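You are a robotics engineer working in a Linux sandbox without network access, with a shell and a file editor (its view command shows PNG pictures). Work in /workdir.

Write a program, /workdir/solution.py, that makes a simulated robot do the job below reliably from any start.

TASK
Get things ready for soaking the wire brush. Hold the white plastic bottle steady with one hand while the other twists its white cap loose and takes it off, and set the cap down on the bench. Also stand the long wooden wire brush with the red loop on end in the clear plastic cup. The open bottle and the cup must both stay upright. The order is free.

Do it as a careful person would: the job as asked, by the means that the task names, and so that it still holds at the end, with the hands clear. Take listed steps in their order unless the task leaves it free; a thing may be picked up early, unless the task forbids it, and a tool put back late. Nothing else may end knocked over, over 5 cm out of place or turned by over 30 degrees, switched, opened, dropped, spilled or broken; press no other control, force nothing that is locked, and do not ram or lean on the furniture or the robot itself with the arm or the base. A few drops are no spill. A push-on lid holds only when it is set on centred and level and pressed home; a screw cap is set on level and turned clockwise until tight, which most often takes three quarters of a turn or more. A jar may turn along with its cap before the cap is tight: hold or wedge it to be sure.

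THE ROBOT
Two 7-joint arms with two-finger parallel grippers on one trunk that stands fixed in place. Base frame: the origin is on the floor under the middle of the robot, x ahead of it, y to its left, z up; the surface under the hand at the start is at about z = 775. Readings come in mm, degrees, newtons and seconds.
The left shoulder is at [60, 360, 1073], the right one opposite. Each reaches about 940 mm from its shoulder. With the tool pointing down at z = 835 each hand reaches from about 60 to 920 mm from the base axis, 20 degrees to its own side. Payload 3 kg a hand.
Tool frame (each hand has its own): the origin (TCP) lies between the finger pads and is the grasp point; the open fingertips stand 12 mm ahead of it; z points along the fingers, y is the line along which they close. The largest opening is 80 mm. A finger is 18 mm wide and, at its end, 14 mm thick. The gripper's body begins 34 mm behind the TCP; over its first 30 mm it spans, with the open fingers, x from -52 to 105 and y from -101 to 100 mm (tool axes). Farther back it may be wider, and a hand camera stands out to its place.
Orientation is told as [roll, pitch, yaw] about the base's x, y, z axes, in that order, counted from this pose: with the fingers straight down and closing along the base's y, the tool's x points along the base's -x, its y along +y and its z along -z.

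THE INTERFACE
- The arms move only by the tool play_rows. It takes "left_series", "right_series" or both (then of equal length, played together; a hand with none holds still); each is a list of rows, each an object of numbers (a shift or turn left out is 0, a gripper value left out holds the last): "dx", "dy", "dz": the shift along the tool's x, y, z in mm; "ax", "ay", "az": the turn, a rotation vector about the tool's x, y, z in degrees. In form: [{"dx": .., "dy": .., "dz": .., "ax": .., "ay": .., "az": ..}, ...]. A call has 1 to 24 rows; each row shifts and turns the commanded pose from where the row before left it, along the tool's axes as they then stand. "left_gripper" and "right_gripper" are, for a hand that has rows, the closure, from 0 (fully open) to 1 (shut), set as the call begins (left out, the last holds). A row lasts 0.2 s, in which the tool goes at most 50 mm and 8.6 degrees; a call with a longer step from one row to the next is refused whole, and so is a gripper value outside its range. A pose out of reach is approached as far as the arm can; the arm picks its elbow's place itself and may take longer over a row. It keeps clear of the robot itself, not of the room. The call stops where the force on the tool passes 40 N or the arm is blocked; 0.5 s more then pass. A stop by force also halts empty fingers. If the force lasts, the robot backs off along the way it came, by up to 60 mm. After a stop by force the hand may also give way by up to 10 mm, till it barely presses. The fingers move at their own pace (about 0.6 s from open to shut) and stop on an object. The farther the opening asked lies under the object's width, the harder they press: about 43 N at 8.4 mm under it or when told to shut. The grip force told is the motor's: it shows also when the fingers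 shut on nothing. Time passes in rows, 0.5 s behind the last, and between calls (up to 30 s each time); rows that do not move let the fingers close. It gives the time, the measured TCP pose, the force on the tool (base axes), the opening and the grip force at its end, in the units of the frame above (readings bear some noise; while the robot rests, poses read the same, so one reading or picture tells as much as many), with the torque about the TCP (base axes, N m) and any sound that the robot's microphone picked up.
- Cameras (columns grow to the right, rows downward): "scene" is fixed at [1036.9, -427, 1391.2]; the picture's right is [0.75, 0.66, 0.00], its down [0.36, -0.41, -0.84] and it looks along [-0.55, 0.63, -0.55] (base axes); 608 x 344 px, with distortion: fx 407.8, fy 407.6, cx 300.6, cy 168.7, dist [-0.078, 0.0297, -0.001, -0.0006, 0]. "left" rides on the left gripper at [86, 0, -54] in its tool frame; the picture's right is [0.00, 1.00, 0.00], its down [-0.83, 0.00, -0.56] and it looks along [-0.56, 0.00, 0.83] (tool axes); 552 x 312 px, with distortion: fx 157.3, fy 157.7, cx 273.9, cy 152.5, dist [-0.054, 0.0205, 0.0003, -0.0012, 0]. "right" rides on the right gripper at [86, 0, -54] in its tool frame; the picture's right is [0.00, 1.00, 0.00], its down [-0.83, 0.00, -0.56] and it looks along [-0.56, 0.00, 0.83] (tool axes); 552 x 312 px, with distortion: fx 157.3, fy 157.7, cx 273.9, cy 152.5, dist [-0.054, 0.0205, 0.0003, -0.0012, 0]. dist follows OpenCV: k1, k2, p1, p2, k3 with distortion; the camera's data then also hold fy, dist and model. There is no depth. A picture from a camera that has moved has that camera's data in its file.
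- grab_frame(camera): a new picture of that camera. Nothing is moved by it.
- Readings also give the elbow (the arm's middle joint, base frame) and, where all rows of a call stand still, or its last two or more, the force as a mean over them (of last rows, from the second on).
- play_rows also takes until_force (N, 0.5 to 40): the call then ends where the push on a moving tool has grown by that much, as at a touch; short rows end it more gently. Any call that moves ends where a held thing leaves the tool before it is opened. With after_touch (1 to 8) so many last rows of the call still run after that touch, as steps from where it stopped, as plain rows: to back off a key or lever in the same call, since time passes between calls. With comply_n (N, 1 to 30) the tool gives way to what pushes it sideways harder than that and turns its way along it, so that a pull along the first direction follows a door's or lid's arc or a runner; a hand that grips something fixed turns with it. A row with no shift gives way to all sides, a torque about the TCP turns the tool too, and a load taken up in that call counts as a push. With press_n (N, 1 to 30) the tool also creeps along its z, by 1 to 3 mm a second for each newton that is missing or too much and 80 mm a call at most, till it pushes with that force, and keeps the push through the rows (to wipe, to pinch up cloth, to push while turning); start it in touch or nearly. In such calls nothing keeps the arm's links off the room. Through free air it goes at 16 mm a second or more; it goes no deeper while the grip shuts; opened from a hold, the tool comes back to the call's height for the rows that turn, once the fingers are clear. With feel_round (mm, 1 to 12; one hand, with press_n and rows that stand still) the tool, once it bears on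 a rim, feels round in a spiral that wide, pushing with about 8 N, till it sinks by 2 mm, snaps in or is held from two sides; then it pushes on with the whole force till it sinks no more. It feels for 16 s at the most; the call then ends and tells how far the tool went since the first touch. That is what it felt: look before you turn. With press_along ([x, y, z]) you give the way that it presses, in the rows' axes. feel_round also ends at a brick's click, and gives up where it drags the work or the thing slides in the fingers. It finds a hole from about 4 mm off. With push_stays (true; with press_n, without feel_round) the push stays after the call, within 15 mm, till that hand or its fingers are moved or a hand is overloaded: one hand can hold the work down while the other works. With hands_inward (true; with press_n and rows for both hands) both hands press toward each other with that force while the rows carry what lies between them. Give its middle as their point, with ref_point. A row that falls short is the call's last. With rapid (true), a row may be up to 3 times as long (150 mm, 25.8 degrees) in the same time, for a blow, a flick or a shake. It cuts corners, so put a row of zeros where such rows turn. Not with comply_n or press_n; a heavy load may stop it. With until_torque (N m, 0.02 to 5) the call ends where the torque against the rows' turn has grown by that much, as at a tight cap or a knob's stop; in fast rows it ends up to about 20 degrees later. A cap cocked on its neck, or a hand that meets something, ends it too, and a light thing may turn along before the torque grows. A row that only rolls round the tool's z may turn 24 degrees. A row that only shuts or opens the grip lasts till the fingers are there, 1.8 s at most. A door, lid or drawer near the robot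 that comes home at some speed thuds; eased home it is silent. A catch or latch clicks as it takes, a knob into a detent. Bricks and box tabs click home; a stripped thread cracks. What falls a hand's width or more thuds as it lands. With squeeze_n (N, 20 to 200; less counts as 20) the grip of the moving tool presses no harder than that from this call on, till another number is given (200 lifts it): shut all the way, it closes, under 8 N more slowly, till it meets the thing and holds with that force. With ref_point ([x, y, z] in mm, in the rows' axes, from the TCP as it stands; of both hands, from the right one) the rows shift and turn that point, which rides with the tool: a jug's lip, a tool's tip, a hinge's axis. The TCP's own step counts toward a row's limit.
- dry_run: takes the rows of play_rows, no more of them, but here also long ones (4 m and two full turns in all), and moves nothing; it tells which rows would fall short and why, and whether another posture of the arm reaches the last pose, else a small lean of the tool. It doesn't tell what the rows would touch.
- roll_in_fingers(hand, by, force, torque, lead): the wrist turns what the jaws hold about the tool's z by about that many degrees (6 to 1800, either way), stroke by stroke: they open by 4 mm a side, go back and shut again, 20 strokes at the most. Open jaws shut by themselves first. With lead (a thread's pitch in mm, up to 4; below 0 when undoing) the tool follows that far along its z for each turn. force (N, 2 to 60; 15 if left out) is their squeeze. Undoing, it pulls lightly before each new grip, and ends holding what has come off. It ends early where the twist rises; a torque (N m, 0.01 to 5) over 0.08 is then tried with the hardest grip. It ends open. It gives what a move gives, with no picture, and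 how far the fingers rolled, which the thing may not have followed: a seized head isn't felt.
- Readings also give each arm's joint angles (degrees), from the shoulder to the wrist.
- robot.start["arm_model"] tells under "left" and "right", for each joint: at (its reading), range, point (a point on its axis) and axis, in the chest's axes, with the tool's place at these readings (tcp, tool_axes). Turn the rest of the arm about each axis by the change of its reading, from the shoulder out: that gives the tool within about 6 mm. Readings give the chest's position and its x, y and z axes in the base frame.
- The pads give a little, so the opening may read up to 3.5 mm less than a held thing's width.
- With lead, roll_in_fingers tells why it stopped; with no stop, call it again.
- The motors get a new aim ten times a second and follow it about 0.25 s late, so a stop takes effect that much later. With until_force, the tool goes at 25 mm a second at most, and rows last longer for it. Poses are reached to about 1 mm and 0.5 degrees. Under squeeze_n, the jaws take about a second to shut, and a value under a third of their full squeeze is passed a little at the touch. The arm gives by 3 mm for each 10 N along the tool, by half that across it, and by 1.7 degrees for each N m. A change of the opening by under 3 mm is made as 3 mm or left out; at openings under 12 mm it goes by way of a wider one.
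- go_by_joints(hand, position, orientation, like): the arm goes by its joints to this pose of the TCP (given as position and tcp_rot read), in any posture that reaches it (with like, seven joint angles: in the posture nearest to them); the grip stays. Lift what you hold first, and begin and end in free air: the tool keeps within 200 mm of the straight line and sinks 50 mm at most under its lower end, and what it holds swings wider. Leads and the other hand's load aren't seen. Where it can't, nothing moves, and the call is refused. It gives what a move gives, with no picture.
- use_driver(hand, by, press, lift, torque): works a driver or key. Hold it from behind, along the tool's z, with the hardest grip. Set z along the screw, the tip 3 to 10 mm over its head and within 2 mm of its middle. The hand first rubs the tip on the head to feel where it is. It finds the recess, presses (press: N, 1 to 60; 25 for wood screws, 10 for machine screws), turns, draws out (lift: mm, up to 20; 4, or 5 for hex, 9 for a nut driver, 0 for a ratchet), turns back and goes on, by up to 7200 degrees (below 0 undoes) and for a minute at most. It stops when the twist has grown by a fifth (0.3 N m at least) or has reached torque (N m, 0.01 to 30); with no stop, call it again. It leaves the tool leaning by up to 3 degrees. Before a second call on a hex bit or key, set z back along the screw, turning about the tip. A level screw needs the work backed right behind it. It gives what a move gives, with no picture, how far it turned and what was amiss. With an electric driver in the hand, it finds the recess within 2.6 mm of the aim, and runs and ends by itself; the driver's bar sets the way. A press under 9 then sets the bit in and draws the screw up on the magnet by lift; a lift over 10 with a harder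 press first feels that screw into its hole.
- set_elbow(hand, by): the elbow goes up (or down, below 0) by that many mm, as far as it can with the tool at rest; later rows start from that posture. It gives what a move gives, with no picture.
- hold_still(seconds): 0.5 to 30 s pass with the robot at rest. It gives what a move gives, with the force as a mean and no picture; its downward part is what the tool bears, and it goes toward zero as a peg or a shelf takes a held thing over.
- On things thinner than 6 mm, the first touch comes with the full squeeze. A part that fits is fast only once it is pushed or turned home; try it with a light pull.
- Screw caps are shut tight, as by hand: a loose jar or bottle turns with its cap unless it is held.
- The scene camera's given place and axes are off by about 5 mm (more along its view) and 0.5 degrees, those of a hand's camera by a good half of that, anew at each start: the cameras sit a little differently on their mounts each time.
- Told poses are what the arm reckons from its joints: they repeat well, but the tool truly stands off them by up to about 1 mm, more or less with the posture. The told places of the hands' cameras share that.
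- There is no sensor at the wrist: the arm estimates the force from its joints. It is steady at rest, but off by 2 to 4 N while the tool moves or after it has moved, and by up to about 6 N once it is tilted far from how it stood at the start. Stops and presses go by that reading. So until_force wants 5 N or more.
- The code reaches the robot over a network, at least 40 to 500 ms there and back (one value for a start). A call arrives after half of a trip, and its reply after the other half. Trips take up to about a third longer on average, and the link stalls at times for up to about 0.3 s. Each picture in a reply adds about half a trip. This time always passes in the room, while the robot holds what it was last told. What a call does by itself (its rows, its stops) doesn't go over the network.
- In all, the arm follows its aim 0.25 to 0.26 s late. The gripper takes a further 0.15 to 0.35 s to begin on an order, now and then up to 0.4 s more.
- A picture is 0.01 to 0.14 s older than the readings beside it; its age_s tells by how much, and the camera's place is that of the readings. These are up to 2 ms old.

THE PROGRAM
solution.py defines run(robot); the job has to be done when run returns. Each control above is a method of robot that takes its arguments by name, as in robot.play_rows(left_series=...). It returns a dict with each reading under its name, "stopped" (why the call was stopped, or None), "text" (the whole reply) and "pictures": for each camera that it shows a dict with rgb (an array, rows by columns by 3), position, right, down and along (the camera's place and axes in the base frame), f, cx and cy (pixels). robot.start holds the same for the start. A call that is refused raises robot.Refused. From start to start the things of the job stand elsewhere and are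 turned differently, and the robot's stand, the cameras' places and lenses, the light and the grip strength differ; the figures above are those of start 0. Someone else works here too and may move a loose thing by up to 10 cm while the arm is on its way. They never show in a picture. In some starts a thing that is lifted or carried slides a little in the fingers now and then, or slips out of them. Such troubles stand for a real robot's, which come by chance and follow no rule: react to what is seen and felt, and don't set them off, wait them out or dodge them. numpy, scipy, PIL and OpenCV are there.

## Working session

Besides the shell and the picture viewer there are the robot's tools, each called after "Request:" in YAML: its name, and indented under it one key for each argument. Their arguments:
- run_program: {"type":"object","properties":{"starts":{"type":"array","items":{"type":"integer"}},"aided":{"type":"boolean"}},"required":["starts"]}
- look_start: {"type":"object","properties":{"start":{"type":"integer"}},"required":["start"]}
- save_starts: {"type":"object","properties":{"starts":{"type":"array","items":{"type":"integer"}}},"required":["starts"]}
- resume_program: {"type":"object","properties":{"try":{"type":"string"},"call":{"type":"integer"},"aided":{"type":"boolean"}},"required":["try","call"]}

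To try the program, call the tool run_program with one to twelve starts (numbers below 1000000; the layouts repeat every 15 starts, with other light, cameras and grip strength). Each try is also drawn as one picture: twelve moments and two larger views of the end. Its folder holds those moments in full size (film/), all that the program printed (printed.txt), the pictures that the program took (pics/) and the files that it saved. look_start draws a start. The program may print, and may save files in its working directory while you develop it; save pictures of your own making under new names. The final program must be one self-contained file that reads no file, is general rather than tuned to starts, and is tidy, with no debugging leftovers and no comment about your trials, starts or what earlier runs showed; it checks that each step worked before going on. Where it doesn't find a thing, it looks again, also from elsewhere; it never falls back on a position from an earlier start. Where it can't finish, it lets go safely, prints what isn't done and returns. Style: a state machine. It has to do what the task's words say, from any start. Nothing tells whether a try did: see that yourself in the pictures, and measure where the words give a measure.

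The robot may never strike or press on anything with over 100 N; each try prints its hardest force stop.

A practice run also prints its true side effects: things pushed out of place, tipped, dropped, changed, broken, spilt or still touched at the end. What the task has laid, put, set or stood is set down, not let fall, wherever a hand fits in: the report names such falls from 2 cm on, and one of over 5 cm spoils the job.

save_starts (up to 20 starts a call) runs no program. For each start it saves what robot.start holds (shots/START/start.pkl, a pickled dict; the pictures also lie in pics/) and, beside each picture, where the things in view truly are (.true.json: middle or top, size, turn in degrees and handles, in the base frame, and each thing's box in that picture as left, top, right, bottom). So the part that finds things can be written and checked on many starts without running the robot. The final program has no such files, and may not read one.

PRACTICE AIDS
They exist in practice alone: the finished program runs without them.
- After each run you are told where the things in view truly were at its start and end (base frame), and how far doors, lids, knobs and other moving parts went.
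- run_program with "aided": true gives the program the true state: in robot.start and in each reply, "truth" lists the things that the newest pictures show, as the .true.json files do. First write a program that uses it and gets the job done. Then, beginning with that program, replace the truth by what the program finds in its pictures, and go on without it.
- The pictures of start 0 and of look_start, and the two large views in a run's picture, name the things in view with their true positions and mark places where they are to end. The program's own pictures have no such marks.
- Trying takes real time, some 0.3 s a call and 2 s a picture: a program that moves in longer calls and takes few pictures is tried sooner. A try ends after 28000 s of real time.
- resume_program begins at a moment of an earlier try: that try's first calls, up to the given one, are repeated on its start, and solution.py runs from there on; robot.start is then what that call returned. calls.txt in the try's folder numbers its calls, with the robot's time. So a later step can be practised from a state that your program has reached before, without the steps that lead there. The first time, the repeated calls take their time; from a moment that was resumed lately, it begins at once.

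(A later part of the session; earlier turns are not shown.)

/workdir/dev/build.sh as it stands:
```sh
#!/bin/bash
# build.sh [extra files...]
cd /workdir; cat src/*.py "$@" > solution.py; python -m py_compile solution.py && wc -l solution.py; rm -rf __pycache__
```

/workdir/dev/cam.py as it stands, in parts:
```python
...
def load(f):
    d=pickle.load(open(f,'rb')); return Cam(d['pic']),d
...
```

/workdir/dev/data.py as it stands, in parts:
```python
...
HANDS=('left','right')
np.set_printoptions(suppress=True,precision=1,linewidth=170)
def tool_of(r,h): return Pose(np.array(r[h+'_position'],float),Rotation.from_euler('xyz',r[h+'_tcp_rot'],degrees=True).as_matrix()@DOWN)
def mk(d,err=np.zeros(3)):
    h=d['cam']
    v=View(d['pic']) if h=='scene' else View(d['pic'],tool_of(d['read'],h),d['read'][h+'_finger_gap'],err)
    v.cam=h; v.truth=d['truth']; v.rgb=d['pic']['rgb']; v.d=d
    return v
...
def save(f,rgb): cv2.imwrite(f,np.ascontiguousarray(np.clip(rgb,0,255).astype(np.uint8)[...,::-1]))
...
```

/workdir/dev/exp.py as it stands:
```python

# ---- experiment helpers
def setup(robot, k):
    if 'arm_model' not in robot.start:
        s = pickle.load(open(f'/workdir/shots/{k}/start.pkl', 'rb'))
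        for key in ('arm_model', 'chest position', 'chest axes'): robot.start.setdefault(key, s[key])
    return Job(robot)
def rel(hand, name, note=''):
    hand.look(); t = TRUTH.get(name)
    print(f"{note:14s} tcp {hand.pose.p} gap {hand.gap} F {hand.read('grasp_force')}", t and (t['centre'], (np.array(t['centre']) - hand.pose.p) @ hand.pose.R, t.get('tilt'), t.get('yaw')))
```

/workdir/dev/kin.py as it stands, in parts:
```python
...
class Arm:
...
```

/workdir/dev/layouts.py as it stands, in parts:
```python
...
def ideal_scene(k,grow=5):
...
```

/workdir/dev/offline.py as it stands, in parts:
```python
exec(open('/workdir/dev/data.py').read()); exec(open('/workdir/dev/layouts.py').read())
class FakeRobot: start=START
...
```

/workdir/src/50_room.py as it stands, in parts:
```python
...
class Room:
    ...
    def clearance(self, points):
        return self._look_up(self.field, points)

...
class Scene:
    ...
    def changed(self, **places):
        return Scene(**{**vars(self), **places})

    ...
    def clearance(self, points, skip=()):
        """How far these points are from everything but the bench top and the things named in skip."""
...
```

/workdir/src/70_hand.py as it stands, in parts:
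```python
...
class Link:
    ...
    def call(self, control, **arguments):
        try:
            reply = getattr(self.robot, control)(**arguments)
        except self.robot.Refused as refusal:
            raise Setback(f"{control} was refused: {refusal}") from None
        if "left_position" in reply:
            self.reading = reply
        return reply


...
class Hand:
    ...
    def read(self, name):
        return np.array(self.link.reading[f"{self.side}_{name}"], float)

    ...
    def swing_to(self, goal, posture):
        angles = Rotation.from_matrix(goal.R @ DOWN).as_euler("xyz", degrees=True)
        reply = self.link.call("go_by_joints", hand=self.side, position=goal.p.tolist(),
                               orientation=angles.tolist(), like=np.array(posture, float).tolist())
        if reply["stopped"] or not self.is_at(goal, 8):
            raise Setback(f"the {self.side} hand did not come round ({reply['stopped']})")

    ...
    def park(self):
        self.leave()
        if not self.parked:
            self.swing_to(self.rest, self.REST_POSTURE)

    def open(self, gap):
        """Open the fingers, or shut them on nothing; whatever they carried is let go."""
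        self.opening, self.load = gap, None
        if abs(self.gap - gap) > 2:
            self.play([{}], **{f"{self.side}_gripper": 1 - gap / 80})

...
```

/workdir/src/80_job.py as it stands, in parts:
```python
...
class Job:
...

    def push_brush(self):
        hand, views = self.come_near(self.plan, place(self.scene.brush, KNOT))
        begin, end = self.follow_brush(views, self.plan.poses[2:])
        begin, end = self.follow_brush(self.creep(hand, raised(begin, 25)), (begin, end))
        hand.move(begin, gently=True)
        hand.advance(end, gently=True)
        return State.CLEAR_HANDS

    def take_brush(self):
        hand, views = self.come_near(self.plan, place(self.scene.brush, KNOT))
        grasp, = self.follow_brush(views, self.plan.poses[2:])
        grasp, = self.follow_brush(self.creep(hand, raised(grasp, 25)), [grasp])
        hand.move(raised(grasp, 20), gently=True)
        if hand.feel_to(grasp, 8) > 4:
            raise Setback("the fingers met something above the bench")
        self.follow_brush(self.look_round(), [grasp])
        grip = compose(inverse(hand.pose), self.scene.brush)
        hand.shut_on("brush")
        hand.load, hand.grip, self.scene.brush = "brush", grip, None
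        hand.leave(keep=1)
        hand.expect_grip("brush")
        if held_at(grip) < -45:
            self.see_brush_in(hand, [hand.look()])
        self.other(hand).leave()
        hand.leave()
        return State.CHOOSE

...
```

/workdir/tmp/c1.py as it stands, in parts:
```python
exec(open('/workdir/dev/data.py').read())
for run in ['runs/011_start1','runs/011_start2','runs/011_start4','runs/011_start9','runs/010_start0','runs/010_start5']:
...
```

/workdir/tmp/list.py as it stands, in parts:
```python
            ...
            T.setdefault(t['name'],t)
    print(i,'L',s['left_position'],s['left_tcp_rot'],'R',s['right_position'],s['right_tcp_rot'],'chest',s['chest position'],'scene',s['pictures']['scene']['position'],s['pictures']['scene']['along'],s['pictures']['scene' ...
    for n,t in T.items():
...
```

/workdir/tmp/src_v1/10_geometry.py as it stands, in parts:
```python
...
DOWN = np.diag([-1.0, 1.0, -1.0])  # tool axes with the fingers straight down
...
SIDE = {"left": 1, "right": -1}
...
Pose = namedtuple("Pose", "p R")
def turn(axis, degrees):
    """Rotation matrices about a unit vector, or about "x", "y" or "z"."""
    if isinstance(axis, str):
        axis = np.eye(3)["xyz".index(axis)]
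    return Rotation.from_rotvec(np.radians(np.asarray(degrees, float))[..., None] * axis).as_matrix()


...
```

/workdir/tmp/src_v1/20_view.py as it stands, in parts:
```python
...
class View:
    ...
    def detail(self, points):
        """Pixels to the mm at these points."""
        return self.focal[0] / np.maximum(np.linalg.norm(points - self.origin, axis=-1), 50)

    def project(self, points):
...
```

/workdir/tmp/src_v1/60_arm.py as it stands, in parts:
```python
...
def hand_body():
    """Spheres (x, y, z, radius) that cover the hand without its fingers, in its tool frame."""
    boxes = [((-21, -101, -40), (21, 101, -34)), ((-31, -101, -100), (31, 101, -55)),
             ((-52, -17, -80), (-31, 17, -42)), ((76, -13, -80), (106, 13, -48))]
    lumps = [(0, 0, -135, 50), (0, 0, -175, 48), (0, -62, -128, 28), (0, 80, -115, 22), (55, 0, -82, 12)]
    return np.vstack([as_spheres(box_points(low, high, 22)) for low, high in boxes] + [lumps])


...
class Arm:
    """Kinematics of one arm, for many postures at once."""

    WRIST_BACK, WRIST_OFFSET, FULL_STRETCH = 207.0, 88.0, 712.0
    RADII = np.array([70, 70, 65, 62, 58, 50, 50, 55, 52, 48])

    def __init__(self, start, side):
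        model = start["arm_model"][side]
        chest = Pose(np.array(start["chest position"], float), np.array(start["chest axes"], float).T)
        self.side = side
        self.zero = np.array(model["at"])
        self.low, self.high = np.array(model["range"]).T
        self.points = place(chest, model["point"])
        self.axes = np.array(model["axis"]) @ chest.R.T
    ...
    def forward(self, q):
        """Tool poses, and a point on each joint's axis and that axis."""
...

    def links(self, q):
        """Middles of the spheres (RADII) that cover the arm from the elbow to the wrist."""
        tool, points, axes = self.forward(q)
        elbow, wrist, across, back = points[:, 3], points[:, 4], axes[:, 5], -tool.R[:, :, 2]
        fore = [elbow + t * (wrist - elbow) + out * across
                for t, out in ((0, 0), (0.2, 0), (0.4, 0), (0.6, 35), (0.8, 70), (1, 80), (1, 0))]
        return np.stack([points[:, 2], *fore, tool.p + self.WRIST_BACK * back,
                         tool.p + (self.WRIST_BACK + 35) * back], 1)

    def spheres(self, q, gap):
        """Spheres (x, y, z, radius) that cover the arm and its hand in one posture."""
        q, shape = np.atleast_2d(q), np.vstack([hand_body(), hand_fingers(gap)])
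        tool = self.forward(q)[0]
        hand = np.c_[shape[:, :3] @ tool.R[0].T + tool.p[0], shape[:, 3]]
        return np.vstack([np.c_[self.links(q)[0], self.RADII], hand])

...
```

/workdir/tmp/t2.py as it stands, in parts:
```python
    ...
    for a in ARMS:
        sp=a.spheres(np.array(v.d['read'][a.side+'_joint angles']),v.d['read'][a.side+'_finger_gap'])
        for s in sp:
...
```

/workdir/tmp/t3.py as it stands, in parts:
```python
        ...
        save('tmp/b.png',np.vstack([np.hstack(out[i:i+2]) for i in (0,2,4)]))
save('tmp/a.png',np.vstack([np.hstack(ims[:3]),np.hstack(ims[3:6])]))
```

View /workdir/runs/011_start2/film.png

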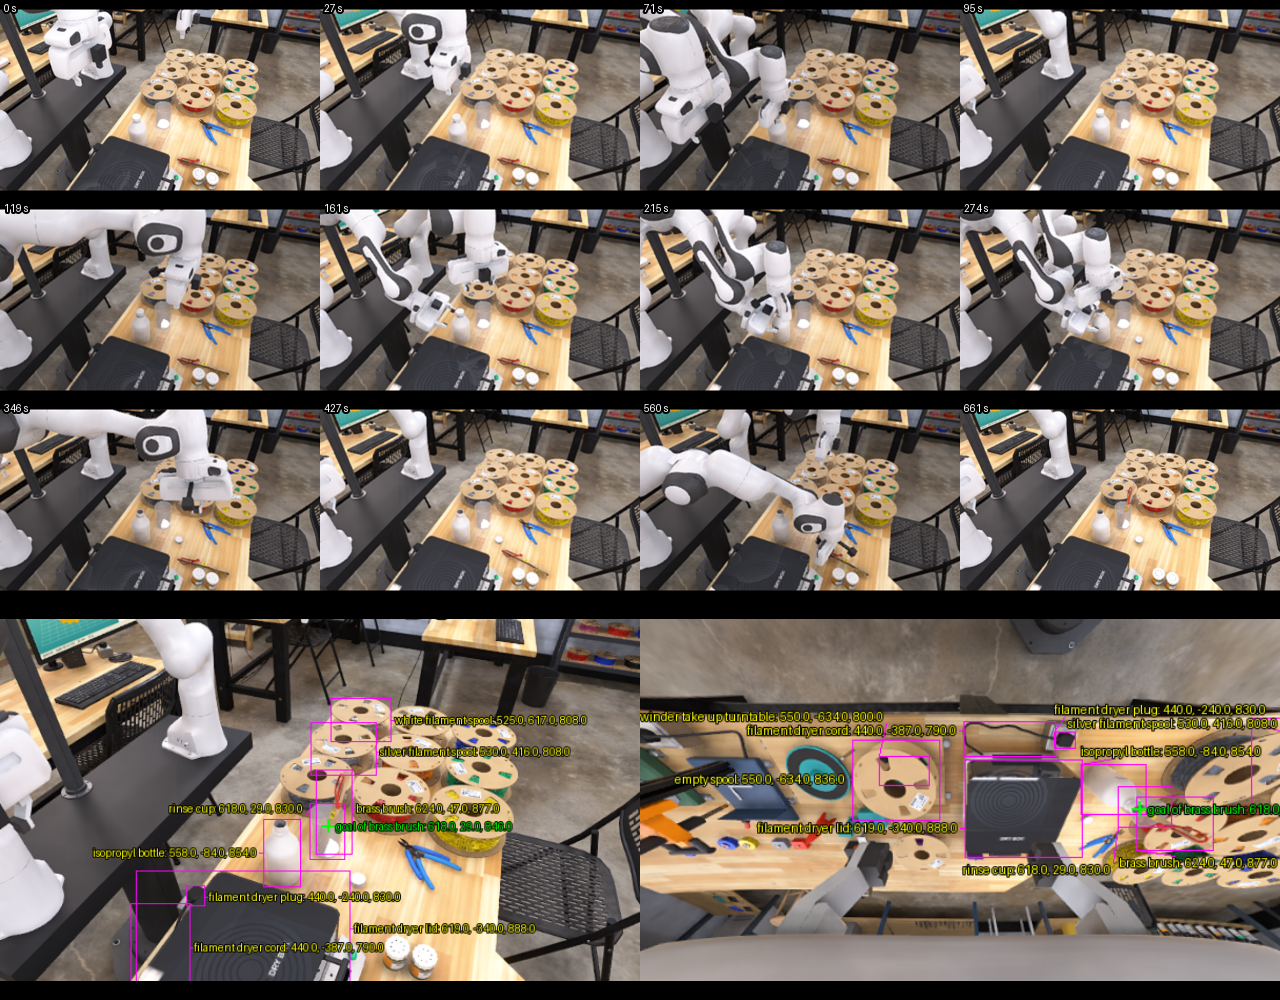

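```bash
cd /workdir; cat > tmp/c2.py <<'E'
exec(open('/workdir/dev/data.py').read()); exec(open('/workdir/dev/layouts.py').read())
sc=ideal_scene(2).changed(bottle=np.array([558,-84,775.]),brush=None,cap=np.array([720,-45,775.]))
st=pickle.load(open('shots/2/start.pkl','rb')); arms={s:Arm(st,s) for s in HANDS}
last=None
for f in sorted(glob.glob('runs/011_start2/shot_*.pkl')):
    d=pickle.load(open(f,'rb'))
    if d['state'] in('push_brush','take_brush') and d['cam']=='left':
        r=d['read']; h='left' if r['left_position'][2]<r['right_position'][2] else 'right'
        q=np.array([r[h+'_joint angles']]); L=arms[h].links(q)[0]
        print(f[-17:],h,np.array(r[h+'_position']),q[0],'elbow',np.array(r[h+'_elbow']),(sc.clearance(L)-Arm.RADII).round())
        if h=='left': last=L
print(last)
E
python tmp/c2.py; grep -n "blocked" runs/011_start2/*.txt | cut -c1-300; grep -n "RADII\|links" -r dev/kin.py | head
```

```text
shot_055_left.pkl right [ 788.2 -171.3  982.7] [ 32.7  37.1 -20.4  84.2  -1.1  49.1 -75.2] elbow [ 287.9 -248.1 1278. ] [178. 132.  96.  51.  56.  95. 115.  58.  79.  87.]
shot_057_left.pkl right [ 788.5 -171.5  952.8] [ 32.2  39.4 -19.8  84.7  -1.   46.8 -74.8] elbow [ 295.2 -245.  1268.1] [171. 128.  91.  49.  56.  95. 115.  58.  80.  87.]
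shot_059_left.pkl right [ 787.7 -170.6  923.9] [ 33.6  41.8 -21.4  85.9   0.6  43.4 -74.9] elbow [ 300. -237. 1257.] [167. 126.  89.  49.  58.  97. 110.  59.  80.  88.]
shot_061_left.pkl right [ 788.9 -170.5  894.2] [ 33.   44.4 -20.6  85.9   0.8  40.8 -74.5] elbow [ 308.1 -234.  1245. ] [159. 122.  84.  48.  59.  98.  83.  59.  81.  88.]
shot_063_left.pkl right [ 788.9 -171.1  869. ] [ 32.   46.7 -19.6  85.7   1.3  38.7 -74.4] elbow [ 315.1 -233.  1233.1] [153. 118.  80.  46.  58.  85.  62.  58.  79.  86.]
shot_065_left.pkl right [ 788.2 -171.1  844.5] [ 31.9  49.1 -19.4  85.6   1.   36.5 -73.6] elbow [ 320.  -229.8 1221. ] [148. 115.  77.  45.  59.  62.  40.  58.  80.  87.]
shot_067_left.pkl right [ 788.3 -171.   819.3] [ 31.3  51.7 -18.6  84.8   1.   34.5 -73.6] elbow [ 327. -229. 1208.] [142. 112.  73.  44.  59.  40.  22.  42.  78.  88.]
shot_075_left.pkl left [748.8 -86.1 970.2] [  30.2   47.2    5.3   68.4  -12.5   45.9 -157.4] elbow [ 304.9  209.1 1227.1] [172. 143. 124. 119. 121. 135. 146. 160. 136. 143.]
shot_077_left.pkl left [754.1 -89.  944.1] [  30.5   50.4    4.9   66.8  -13.3   44.  -156.8] elbow [ 311.1  204.1 1210.8] [165. 140. 123. 119. 121. 137. 147. 135. 133. 140.]
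shot_079_left.pkl left [761.6 -94.3 917.4] [  30.4   55.1    5.3   62.3  -13.3   44.  -157.4] elbow [ 319.9  199.  1187. ] [156. 136. 121. 119. 122. 139. 148. 113. 129. 136.]
shot_081_left.pkl left [768.4 -98.9 891.9] [  30.7   59.8    5.1   57.5  -13.5   44.2 -156.9] elbow [ 327.1  193.1 1160.9] [149. 133. 120. 119. 122. 142. 137.  94. 125. 132.]
shot_083_left.pkl left [768.4 -98.4 866.3] [  30.7   62.1    5.    57.2  -13.9   42.3 -156.5] elbow [ 329.1  192.  1148. ] [146. 132. 119. 119. 122. 130. 111.  74. 124. 133.]
shot_085_left.pkl left [767.7 -97.3 841.7] [  30.7   64.4    4.9   56.6  -14.3   40.5 -156.2] elbow [ 332.   190.1 1135.1] [143. 131. 119. 119. 122. 108.  88.  57. 108. 127.]
shot_093_left.pkl right [ 758.1 -108.8  976.6] [  18.3   38.3    2.7   77.4   -4.2   61.2 -145. ] elbow [ 306.  -275.  1270.1] [161. 122.  83.  44.  59. 108. 138.  76. 104. 109.]
shot_095_left.pkl right [ 765.8 -105.6  947.6] [  20.    41.8    0.5   75.8   -3.3   59.2 -145.3] elbow [ 315.3 -265.8 1253.9] [152. 118.  76.  43.  63. 113. 143.  79. 109. 113.]
shot_097_left.pkl right [ 773.2 -103.6  919.2] [  19.5   45.4    1.    73.8   -3.2   57.6 -145.4] elbow [ 326.1 -264.1 1236.2] [142. 113.  69.  40.  63. 114. 143.  79. 111. 115.]
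shot_099_left.pkl right [ 779.  -100.4  888.8] [  19.6   49.     1.    72.2   -3.8   55.3 -145.3] elbow [ 335.  -261.  1218.1] [134. 109.  64.  39.  65. 116. 120.  81. 115. 119.]
shot_101_left.pkl right [ 779.9 -100.2  864.6] [  19.4   51.2    1.2   72.    -4.    53.3 -145.1] elbow [ 340.  -259.3 1206.9] [130. 107.  61.  39.  65. 104.  99.  81. 115. 118.]
shot_103_left.pkl right [780.3 -99.8 838.8] [  19.4   53.8    1.3   71.4   -4.3   51.4 -144.8] elbow [ 345.9 -257.9 1192.9] [125. 103.  58.  38.  66.  81.  78.  81. 116. 119.]
shot_105_left.pkl right [780.  -99.  814.6] [  19.1   56.5    1.7   70.    -4.2   50.5 -144.5] elbow [ 351.  -257.  1178.9] [121.  98.  55.  38.  66.  61.  63.  79. 116. 120.]
shot_107_left.pkl right [781.3 -99.6 789.4] [  19.1   59.2    1.7   69.1   -5.    48.2 -145. ] elbow [ 355.9 -255.1 1164.1] [117.  95.  53.  38.  66.  37.  46.  62. 103. 120.]
[[ 305.1  214.6 1209.6]
 [ 332.1  190.4 1135.5]
 [ 393.5  148.4 1110.2]
 [ 455.   106.5 1085. ]
 [ 538.8   91.  1064.5]
 [ 622.6   75.6 1044.1]
 [ 690.4   41.2 1020.2]
 [ 639.3  -19.4 1009.3]
 [ 700.6  -76.3 1036.8]
 [ 689.3  -72.6 1069.7]]
runs/011_start2/log.txt:388:   466s play_rows left [ 770.5 -100.8  831.9] F=[-1.4 -1.8  1.4] gap=41.6 G stopped in row 1 (left hand): the arm was blocked (forearm o
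runs/011_start2/log.txt:389:!! the left hand was stopped in row 1 (left hand): the arm was blocked (forearm on something outside); the commanded pose is now the measured one
runs/011_start2/printed.txt:2:take_brush TAKE_BRUSH: the left hand was stopped in row 1 (left hand): the arm was blocked (forearm on something outside); the commanded pose is now the measured one
```

```bash
cd /workdir; awk '($2>376 && $2<381) || ($2>463 && $2<468)' runs/011_start2/calls.txt; cat > tmp/e1.py <<'E'
def run(robot):
    job = setup(robot, 2)
    print(robot.start['text'][:700])
    for cam in ('scene', 'left', 'right'): job.hands['left'].link.call('grab_frame', camera=cam)
E
dev/build.sh dev/hook.py dev/exp.py tmp/e1.py
```

```text
199 376.9 s play_rows
200 379.9 s play_rows
244 464.8 s play_rows
245 465.9 s play_rows
1701 solution.py
```

Request:
resume_program:
  try: "011_start2"
  call: 245
  aided: true

```text
start 2: the program ran to its end; ended at 467 s after 3 calls; force stops 0; side effects: ipa bottle is still touched; picture: runs/016_start2/film.png
truly, at the start (base frame, mm): isopropyl bottle middle [557.0, -117.0, 854.0], turned -131.0 degrees; brass brush middle [847.0, -133.0, 786.0], turned -88.0 degrees; rinse cup middle [618.0, 29.0, 830.0], turned -61.0 degrees; isopropyl bottle cap middle [557.0, -117.0, 928.0], turned -131.0 degrees; filament dryer lid middle [620.0, -340.0, 888.0], turned to -0.0 degrees (shut 0.0, open 100.0); red filament spool middle [723.0, 226.0, 808.0], turned -12.0 degrees; grey filament spool middle [522.0, 214.0, 808.0], turned -10.0 degrees; filament dryer plug middle [440.0, -240.0, 830.0], turned -6.0 degrees; silver filament spool middle [530.0, 416.0, 808.0], turned -57.0 degrees; orange filament spool middle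 [733.0, 427.0, 808.0], turned -71.0 degrees; filament dryer middle [635.0, -340.0, 808.0], turned 90.0 degrees; filament dryer cord middle [440.0, -387.0, 790.0]
truly, at the end (base frame, mm): isopropyl bottle middle [558.0, -84.0, 854.0], turned -131.0 degrees; brass brush middle [849.0, -111.0, 786.0], turned -102.0 degrees; rinse cup middle [618.0, 29.0, 830.0], turned -61.0 degrees; isopropyl bottle cap middle [720.0, -45.0, 783.0], turned 115.0 degrees; spent desiccant canister middle [840.0, -200.0, 801.0], turned 70.0 degrees; filament dryer start button middle [768.0, -241.0, 819.0], slid to -0.0 (shut 0.0, open 4.0); spent desiccant canister middle [890.0, -200.0, 801.0], turned 70.0 degrees; flush cutters handle middle [855.0, 33.0, 780.0], turned to -0.0 degrees (shut 0.0, open 19.0); flush cutters handle middle [826.0, 52.0, 780.0], turned to -0.0 degrees (shut 0.0, open 19.0); flush cutters middle [868.0, 86.0, 780.0], turned 57.0 degrees; flush cutters middle [839.0, 105.0, 780.0], turned 57.0 degrees; filament dryer lid middle [619.0, -340.0, 888.0], turned to -0.0 degrees (shut 0.0, open 100.0); filament dryer power switch middle [780.0, -434.0, 822.0], turned to -0.0 degrees (shut 0.0, open 44.0); filament dryer heat dial middle [773.0, -375.0, 824.0], turned to 0.0 degrees (shut 0.0, open 120.0); filament dryer middle [634.0, -340.0, 808.0], turned 90.0 degrees; untrimmed phone stand middle [870.0, -420.0, 815.0], turned 90.0 degrees
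truly, parts that move: filament dryer lid turns from 0 (shut) to 100 (open) degrees: -0 at the start, -0 to -0 on the way, -0 at the end; winder take up turntable turns from 0 (shut) to 360 (open) degrees: -0 at the start, -0 to -0 on the way, -0 at the end; flush cutters handle turns from 0 (shut) to 19 (open) degrees: -0 at the start, -0 to -0 on the way, -0 at the end; flush cutters handle turns from 0 (shut) to 19 (open) degrees: -0 at the start, -0 to -0 on the way, -0 at the end; filament dryer start button slides from 0 (shut) to 4 (open) mm: -0 at the start, -0 to -0 on the way, -0 at the end; flush cutters handle turns from 0 (shut) to 19 (open) degrees: -0 at the start, -0 to -0 on the way, -0 at the end; spool winder crank turns from 0 (shut) to 360 (open) degrees: -0 at the start, -0 to -0 on the way, -0 at the end; filament dryer power switch turns from 0 (shut) to 44 (open) degrees: -0 at the start, -0 to -0 on the way, -0 at the end
clock: 465.9
left_position: [770.6, -100.7, 831.8]
left_tcp_rot: [0.8, 21.2, 162.8]
left_contact_force: [-1.4, -1.8, 1.4]
left_moment: [0.27, -0.04, -0.19]
left_finger_gap: 41.6
left_grasp_force: 0.1
left_joint angles: [30.6, 66.0, 5.0, 55.7, -14.6, 38.4, -155.6]
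left_elbow: [333.0, 190.0, 1126.0]
right_position: [748.5, -415.0, 1089.7]
right_tcp_rot: [-0.2, 0.1, -0.2]
right_contact_force: [-0.9, -0.2, 0.7]
right_moment: [-0.12, 0.17, -0.04]
right_finger_gap: 80.0
right_grasp_force: 0.0
right_joint angles: [-11.4, 25.9, 8.8, 80.1, -4.2, 74.4, -2.1]
right_elbow: [269.9, -389.0, 1322.0]
left joints allow a turn about the tool's z of: [60.0, -300.0]
the left forearm leant on something, up to 46
```

```bash
cd /workdir; cat > tmp/c3.py <<'E'
exec(open('/workdir/dev/data.py').read())
st=pickle.load(open('shots/2/start.pkl','rb')); arms={s:Arm(st,s) for s in HANDS}
ims=[]
for f in sorted(glob.glob(sys.argv[1]+'/shot_*.pkl')):
    d=pickle.load(open(f,'rb'))
    if d['cam']=='left': continue
    v=mk(d); im=cv2.resize(np.array(v.rgb),None,fx=2,fy=2,interpolation=cv2.INTER_CUBIC)
    for h in HANDS:
        if h==d['cam']: continue
        q=np.array([d['read'][h+'_joint angles']]); L=arms[h].links(q)[0]
        for i,(p,r) in enumerate(zip(L,Arm.RADII)):
            if (p-v.origin)@v.axes[2]<50: continue
            uv=v.project(p)*2; cv2.circle(im,tuple(int(x) for x in uv),int(r*v.detail(p)*2),(255,0,0),1); cv2.putText(im,str(i),tuple(int(x) for x in uv),0,0.5,(0,0,255),1)
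    ims.append(np.pad(im,((0,0),(0,1216-im.shape[1]),(0,0))))
save('tmp/a.png',np.vstack(ims))
E
python tmp/c3.py runs/016_start2; cat dev/kin.py | head -60
```

```text
def turn_about(axis, deg):
    axis=np.asarray(axis,float)
    return Rot.from_rotvec(np.radians(np.asarray(deg,float))[..., None] * axis).as_matrix()

class Arm:
    def __init__(self, start, hand):
        m = start['arm_model'][hand]
        chest, axes = np.array(start['chest position']), np.array(start['chest axes']).T
        self.at = np.array(m['at']); self.lo, self.hi = np.array(m['range']).T
        self.points = np.array(m['point']) @ axes.T + chest
        self.axes = np.array(m['axis']) @ axes.T
        self.axes /= np.linalg.norm(self.axes,axis=1,keepdims=True)
        self.tcp = axes @ m['tcp'] + chest
        self.rot = Rot.from_matrix(axes @ np.array(m['tool_axes']).T).as_matrix()
    def forward(self, q):
        q = np.atleast_2d(q); n = len(q)
        R = np.tile(np.eye(3), (n, 1, 1)); t = np.zeros((n, 3))
        pts, axs = np.empty((n, 7, 3)), np.empty((n, 7, 3))
        for j in range(7):
            pts[:, j] = R @ self.points[j] + t; axs[:, j] = R @ self.axes[j]
            R = R @ turn_about(self.axes[j], q[:, j] - self.at[j])
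            t = pts[:, j] - R @ self.points[j]
        return R @ self.tcp + t, R @ self.rot, pts, axs
    def solve(self, p, R, q, steps=60, ease=1.0):
        q = np.array(np.atleast_2d(q), float)
        for i in range(steps+1):
            pq, Rq, pts, axs = self.forward(q)
            e = np.hstack([(p - pq) / 300, Rot.from_matrix(R @ Rq.transpose(0, 2, 1)).as_rotvec()])
            if i==steps: break
            J = np.concatenate([np.cross(axs, pq[:, None] - pts) / 300, axs], 2).transpose(0, 2, 1)
            Ji = J.transpose(0, 2, 1) @ np.linalg.inv(J @ J.transpose(0, 2, 1) + 2e-3 * np.eye(6))
            push = ease*(np.clip(self.lo + 35 - q, 0, None) - np.clip(q - self.hi + 35, 0, None)) * 0.005 * (i < steps - 8)
            dq = (Ji @ (e - (J @ push[..., None])[..., 0])[..., None])[..., 0] + push
            dq *= np.minimum(1, 0.35 / (np.abs(dq).max(1, keepdims=True) + 1e-9))
            q = np.clip(q + np.degrees(dq), self.lo, self.hi)
        ok = (np.linalg.norm(e[:, :3], axis=1) < 1.5 / 300) & (np.linalg.norm(e[:, 3:], axis=1) < 0.01)
        return q, ok
    def margin(self,q): return np.minimum(q-self.lo,self.hi-q).min(-1)
def hold_rot(az,tilt,up=False):
    # az: heading of fingers
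    R=rz(az)@ry(-(90-tilt))@R0
    return R@rz(180) if up else R
def best_q(A,p,R,n=150):
    rng=np.random.default_rng(0)
    q0=np.c_[rng.uniform(-30,90,n),rng.uniform(-20,60,n),rng.uniform(-60,60,n),rng.uniform(60,150,n),rng.uniform(-120,120,n),rng.uniform(0,120,n),rng.uniform(-160,70,n)]
    q,ok=A.solve(p,R,q0); q=q[ok]
    if not len(q): return None
    m=np.minimum(A.margin(q),30)+A.forward(q)[2][:,3,2]/20
    return q[np.argmax(m)]
def show(b,tag,w='bottle'):
    r=b.last
    print(tag,'t',r['clock'],{k:r[k] for k in r if any(w in k for w in('contact_force','moment','gap','position','grasp'))and 'chest' not in k},r['stopped'])
    extra=[l for l in r['text'].split('\n') if not l.startswith(('left','right','chest','clock'))]
    if extra: print('   ',extra)
    for n,t in b.truth.items():
        if any(x in n for x in w.split()): print('   ',t['name'],t['centre'],t['yaw'],t['tilt'],t['foot_top_z'])
```

View /workdir/tmp/a.png

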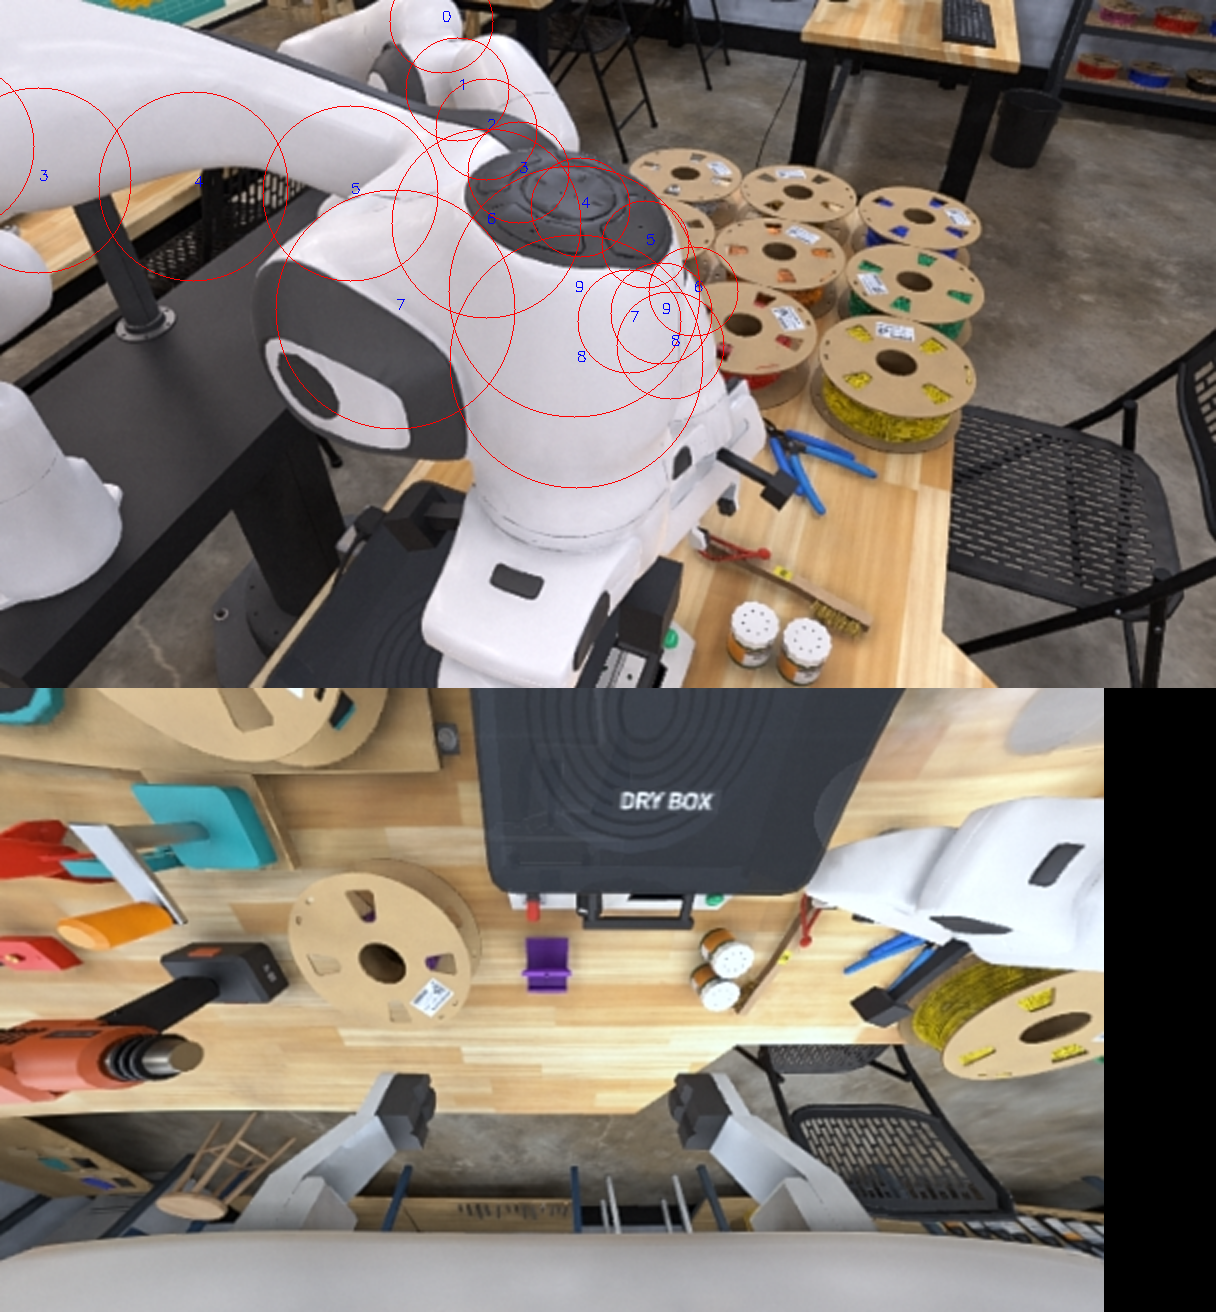

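```bash
cd /workdir; cat > tmp/e1.py <<'E'
def run(robot):
    job = setup(robot, 2); L, R = job.hands['left'], job.hands['right']
    def shot(): L.link.call('grab_frame', camera='scene')
    R.park(); L.park()
    def go(h, p, Rm, q):
        try: h.swing_to(Pose(np.array(p, float), Rm), q); shot()
        except Setback as e: print(e)
    go(L, (560, 40, 1000), DOWN, (30, 20, 0, 100, 0, 60, 0))
    go(L, (560, 40, 1000), turn('x', -50) @ DOWN, (30, 20, 0, 100, 60, 60, 0))
    go(L, (600, 0, 1020), turn('z', -40) @ turn('y', -70) @ DOWN, (30, 20, 0, 100, 0, 0, 0))
    L.park()
    go(R, (520, 40, 1000), DOWN, (30, 20, 0, 100, 0, 60, 0))
    go(R, (520, 60, 1000), turn('x', 50) @ DOWN, (30, 20, 0, 100, 60, 60, 0))
    go(R, (600, 60, 1020), turn('z', 40) @ turn('y', -70) @ DOWN, (30, 20, 0, 100, 0, 0, 0))
E
dev/build.sh dev/hook.py dev/exp.py tmp/e1.py; python - <<'E'
import pickle,numpy as np
np.set_printoptions(suppress=True,precision=2)
s=pickle.load(open('/workdir/shots/2/start.pkl','rb'))
for h in('left','right'):
    m=s['arm_model'][h]; print(h); print(np.c_[m['at'],m['range'],m['point'],m['axis']])
E
```

```text
1711 solution.py
left
[[   7.43 -164.    164.     60.    360.      0.      0.      0.     -1.  ]
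 [   4.46  -99.     99.     60.    360.      0.      0.13    0.99    0.  ]
 [   4.09 -164.    164.     84.3   356.8   315.     -0.08    0.01   -1.  ]
 [ 100.16    6.    174.    164.9   340.4   308.7     0.2     0.98   -0.01]
 [  -0.31 -164.    164.    549.4   262.    291.6    -0.95    0.19    0.25]
 [  75.41  -33.    179.    549.4   262.    291.6     0.2     0.98   -0.  ]
 [  11.6  -209.    119.    635.6   244.2   184.6     0.      0.      1.  ]]
right
[[   8.5  -164.    164.     60.   -360.      0.      0.      0.      1.  ]
 [ -20.06  -99.     99.     60.   -360.      0.     -0.15    0.99    0.  ]
 [   5.27 -164.    164.    -47.2  -376.    296.8    -0.34   -0.05    0.94]
 [ 120.69    6.    174.     28.   -357.1   325.     -0.23    0.97   -0.03]
 [   1.82 -164.    164.    409.8  -265.5   334.7     0.96    0.22   -0.19]
 [  79.44  -33.    179.    409.8  -265.5   334.7    -0.23    0.97   -0.  ]
 [  13.07 -209.    119.    495.2  -245.6   227.5    -0.     -0.     -1.  ]]
```

Request:
run_program:
  starts: [2]
  aided: true

```text
start 2: the program ran to its end; ended at 34 s after 15 calls; force stops 0; side effects: none; picture: runs/017_start2/film.png
truly, at the start (base frame, mm): isopropyl bottle middle [557.0, -117.0, 854.0], turned -131.0 degrees; brass brush middle [847.0, -133.0, 786.0], turned -88.0 degrees; rinse cup middle [618.0, 29.0, 830.0], turned -61.0 degrees; isopropyl bottle cap middle [557.0, -117.0, 928.0], turned -131.0 degrees; filament dryer lid middle [620.0, -340.0, 888.0], turned to -0.0 degrees (shut 0.0, open 100.0); red filament spool middle [723.0, 226.0, 808.0], turned -12.0 degrees; grey filament spool middle [522.0, 214.0, 808.0], turned -10.0 degrees; filament dryer plug middle [440.0, -240.0, 830.0], turned -6.0 degrees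; silver filament spool middle [530.0, 416.0, 808.0], turned -57.0 degrees; orange filament spool middle [733.0, 427.0, 808.0], turned -71.0 degrees; filament dryer middle [635.0, -340.0, 808.0], turned 90.0 degrees; filament dryer cord middle [440.0, -387.0, 790.0]
truly, at the end (base frame, mm): isopropyl bottle middle [557.0, -117.0, 854.0], turned -131.0 degrees; brass brush middle [847.0, -133.0, 786.0], turned -88.0 degrees; rinse cup middle [618.0, 29.0, 830.0], turned -61.0 degrees; isopropyl bottle cap middle [557.0, -117.0, 928.0], turned -131.0 degrees; grey filament spool middle [522.0, 214.0, 808.0], turned -10.0 degrees; red filament spool middle [723.0, 226.0, 808.0], turned -12.0 degrees; flush cutters handle middle [826.0, 52.0, 780.0], turned to -0.0 degrees (shut 0.0, open 19.0); flush cutters handle middle [855.0, 33.0, 780.0], turned to -0.0 degrees (shut 0.0, open 19.0); flush cutters middle [839.0, 105.0, 780.0], turned 57.0 degrees; flush cutters middle [868.0, 86.0, 780.0], turned 57.0 degrees; filament dryer plug middle [440.0, -240.0, 830.0], turned -6.0 degrees; filament dryer start button middle [768.0, -242.0, 819.0], slid to -0.0 (shut 0.0, open 4.0); silver filament spool middle [530.0, 416.0, 808.0], turned -57.0 degrees; spent desiccant canister middle [840.0, -200.0, 801.0], turned 70.0 degrees; white filament spool middle [525.0, 617.0, 808.0], turned -92.0 degrees; filament dryer lid middle [620.0, -340.0, 888.0], turned to -0.0 degrees (shut 0.0, open 100.0)
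truly, parts that move: filament dryer lid turns from 0 (shut) to 100 (open) degrees: -0 at the start, -0 to -0 on the way, -0 at the end; winder take up turntable turns from 0 (shut) to 360 (open) degrees: -0 at the start, -0 to -0 on the way, -0 at the end; flush cutters handle turns from 0 (shut) to 19 (open) degrees: -0 at the start, -0 to -0 on the way, -0 at the end; flush cutters handle turns from 0 (shut) to 19 (open) degrees: -0 at the start, -0 to -0 on the way, -0 at the end; filament dryer start button slides from 0 (shut) to 4 (open) mm: -0 at the start, -0 to -0 on the way, -0 at the end
```

```bash
cd /workdir; sed -i 's/elbow, wrist, across, back = points\[:, 3\], points\[:, 4\], axes\[:, 5\], -tool.R\[:, :, 2\]/elbow, wrist, across, back = points[:, 3], points[:, 4], -SIDE[self.side] * axes[:, 5], -tool.R[:, :, 2]/' src/60_arm.py; cat > tmp/c3.py <<'E'
exec(open('/workdir/dev/data.py').read())
st=pickle.load(open('shots/2/start.pkl','rb')); arms={s:Arm(st,s) for s in HANDS}
ims=[]
for f in sorted(glob.glob(sys.argv[1]+'/shot_*.pkl')):
    d=pickle.load(open(f,'rb'))
    v=mk(d); im=cv2.resize(np.array(v.rgb),None,fx=2,fy=2,interpolation=cv2.INTER_CUBIC)
    h='left' if d['read']['left_position'][2]<d['read']['right_position'][2] else 'right'
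    q=np.array([d['read'][h+'_joint angles']]); S=arms[h].spheres(q,d['read'][h+'_finger_gap'])
    for i,(p,r) in enumerate(zip(S[:,:3],S[:,3])):
        if (p-v.origin)@v.axes[2]<50: continue
        uv=v.project(p)*2; det=v.focal[0]/((p-v.origin)@v.axes[2]); cv2.circle(im,tuple(int(x) for x in uv),max(int(r*det*2),1),(255,0,0),1)
        if i<len(Arm.RADII): cv2.putText(im,str(i),tuple(int(x) for x in uv),0,0.5,(0,0,255),1)
    ims.append(im[:480,150:950])
n=len(ims)//2
save('tmp/a.png',np.hstack([np.vstack(ims[:n]),np.vstack(ims[n:2*n])]))
E
python tmp/c3.py runs/017_start2
```

```text
(no output)
```

View /workdir/tmp/a.png

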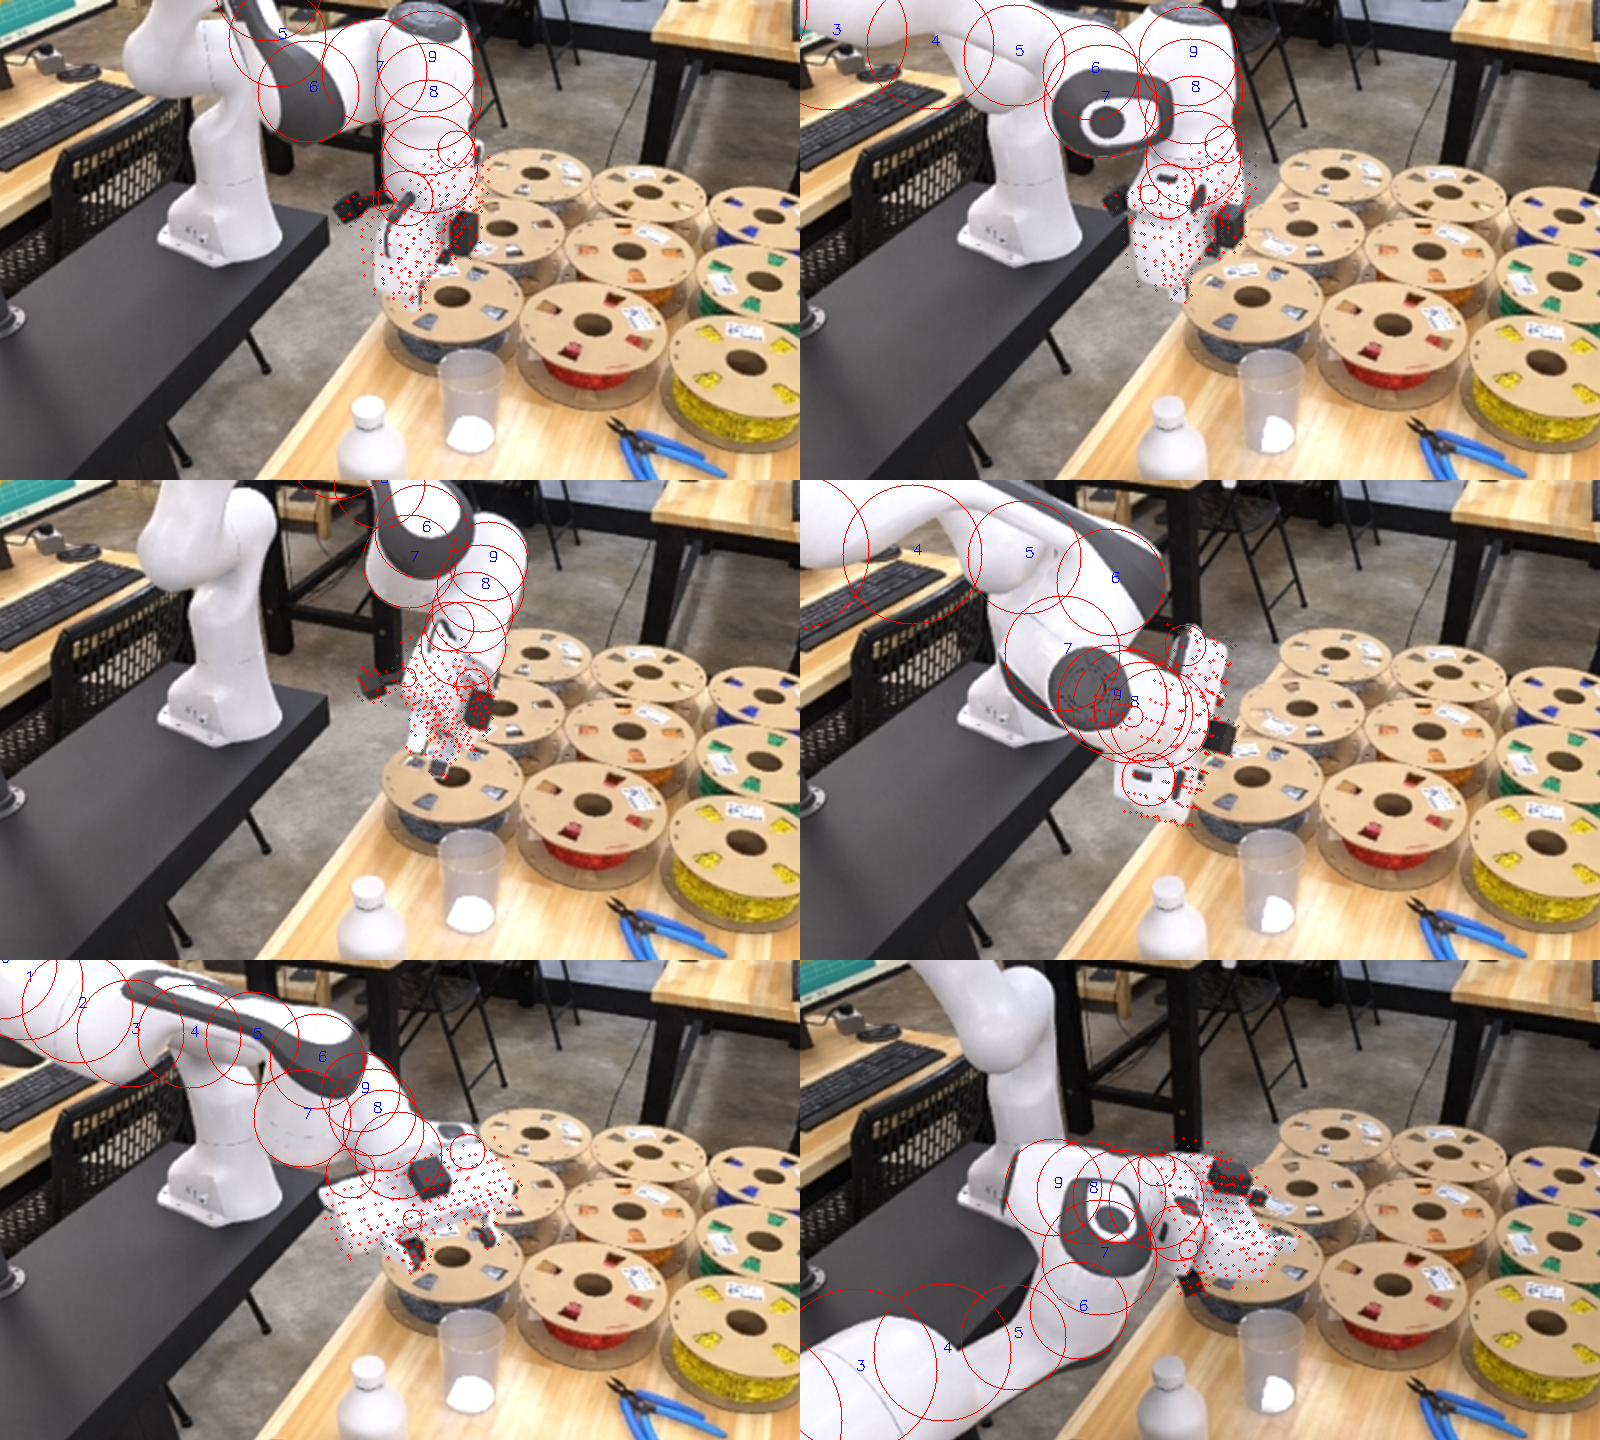

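```bash
cd /workdir; python - <<'E'
p='src/60_arm.py'; s=open(p).read()
old=s[s.index("    def links(self, q):"):s.index("    def spheres(self, q, gap):")]
new='''    def links(self, q):
        """Middles of the spheres (RADII) that cover the arm from the elbow to the wrist."""
        tool, points, axes = self.forward(q)
        elbow, wrist, bulge = points[:, 3], points[:, 4], -SIDE[self.side] * axes[:, 5]
        fore = [elbow + t * (wrist - elbow) + out * bulge for t, out in self.FOREARM]
        near, far = (tool.p - (self.WRIST_BACK + back) * tool.R[:, :, 2] for back in (0, 42))
        return np.stack([points[:, 2], *fore, (wrist + near) / 2 - 5 * bulge, near, far], 1)

'''
s=s.replace(old,new)
s=s.replace('''    RADII = np.array([70, 70, 65, 62, 58, 50, 50, 55, 52, 48])
''','''    # share of the way from the elbow to the wrist, and distance toward the side on which the forearm bulges
    FOREARM = ((0, 0), (0.2, 0), (0.4, 0), (0.6, 45), (0.8, 70), (1, 85), (1, 35), (1, -15))
    RADII = np.array([70, 70, 65, 62, 58, 50, 53, 52, 54, 52, 52, 52])
''')
s=s.replace('''             ((-52, -17, -80), (-31, 17, -42)), ((76, -13, -80), (106, 13, -48))]
    lumps = [(0, 0, -135, 50), (0, 0, -175, 48), (0, -62, -128, 28), (0, 80, -115, 22), (55, 0, -82, 12)]''','''             ((-52, -17, -80), (-31, 17, -42)), ((76, -13, -80), (106, 13, -48))]
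    lumps = [(0, 0, -135, 50), (0, 0, -175, 48), (0, -66, -122, 33), (0, 66, -122, 33), (55, 0, -82, 12)]''')
open(p,'w').write(s)
E
python tmp/c3.py runs/017_start2; cat > tmp/e1.py <<'E'
def run(robot):
    job = setup(robot, 2)
    print(robot.start['text'][300:900])
    for cam in ('scene', 'left'): job.hands['left'].link.call('grab_frame', camera=cam)
E
dev/build.sh dev/hook.py dev/exp.py tmp/e1.py
```

```text
1702 solution.py
```

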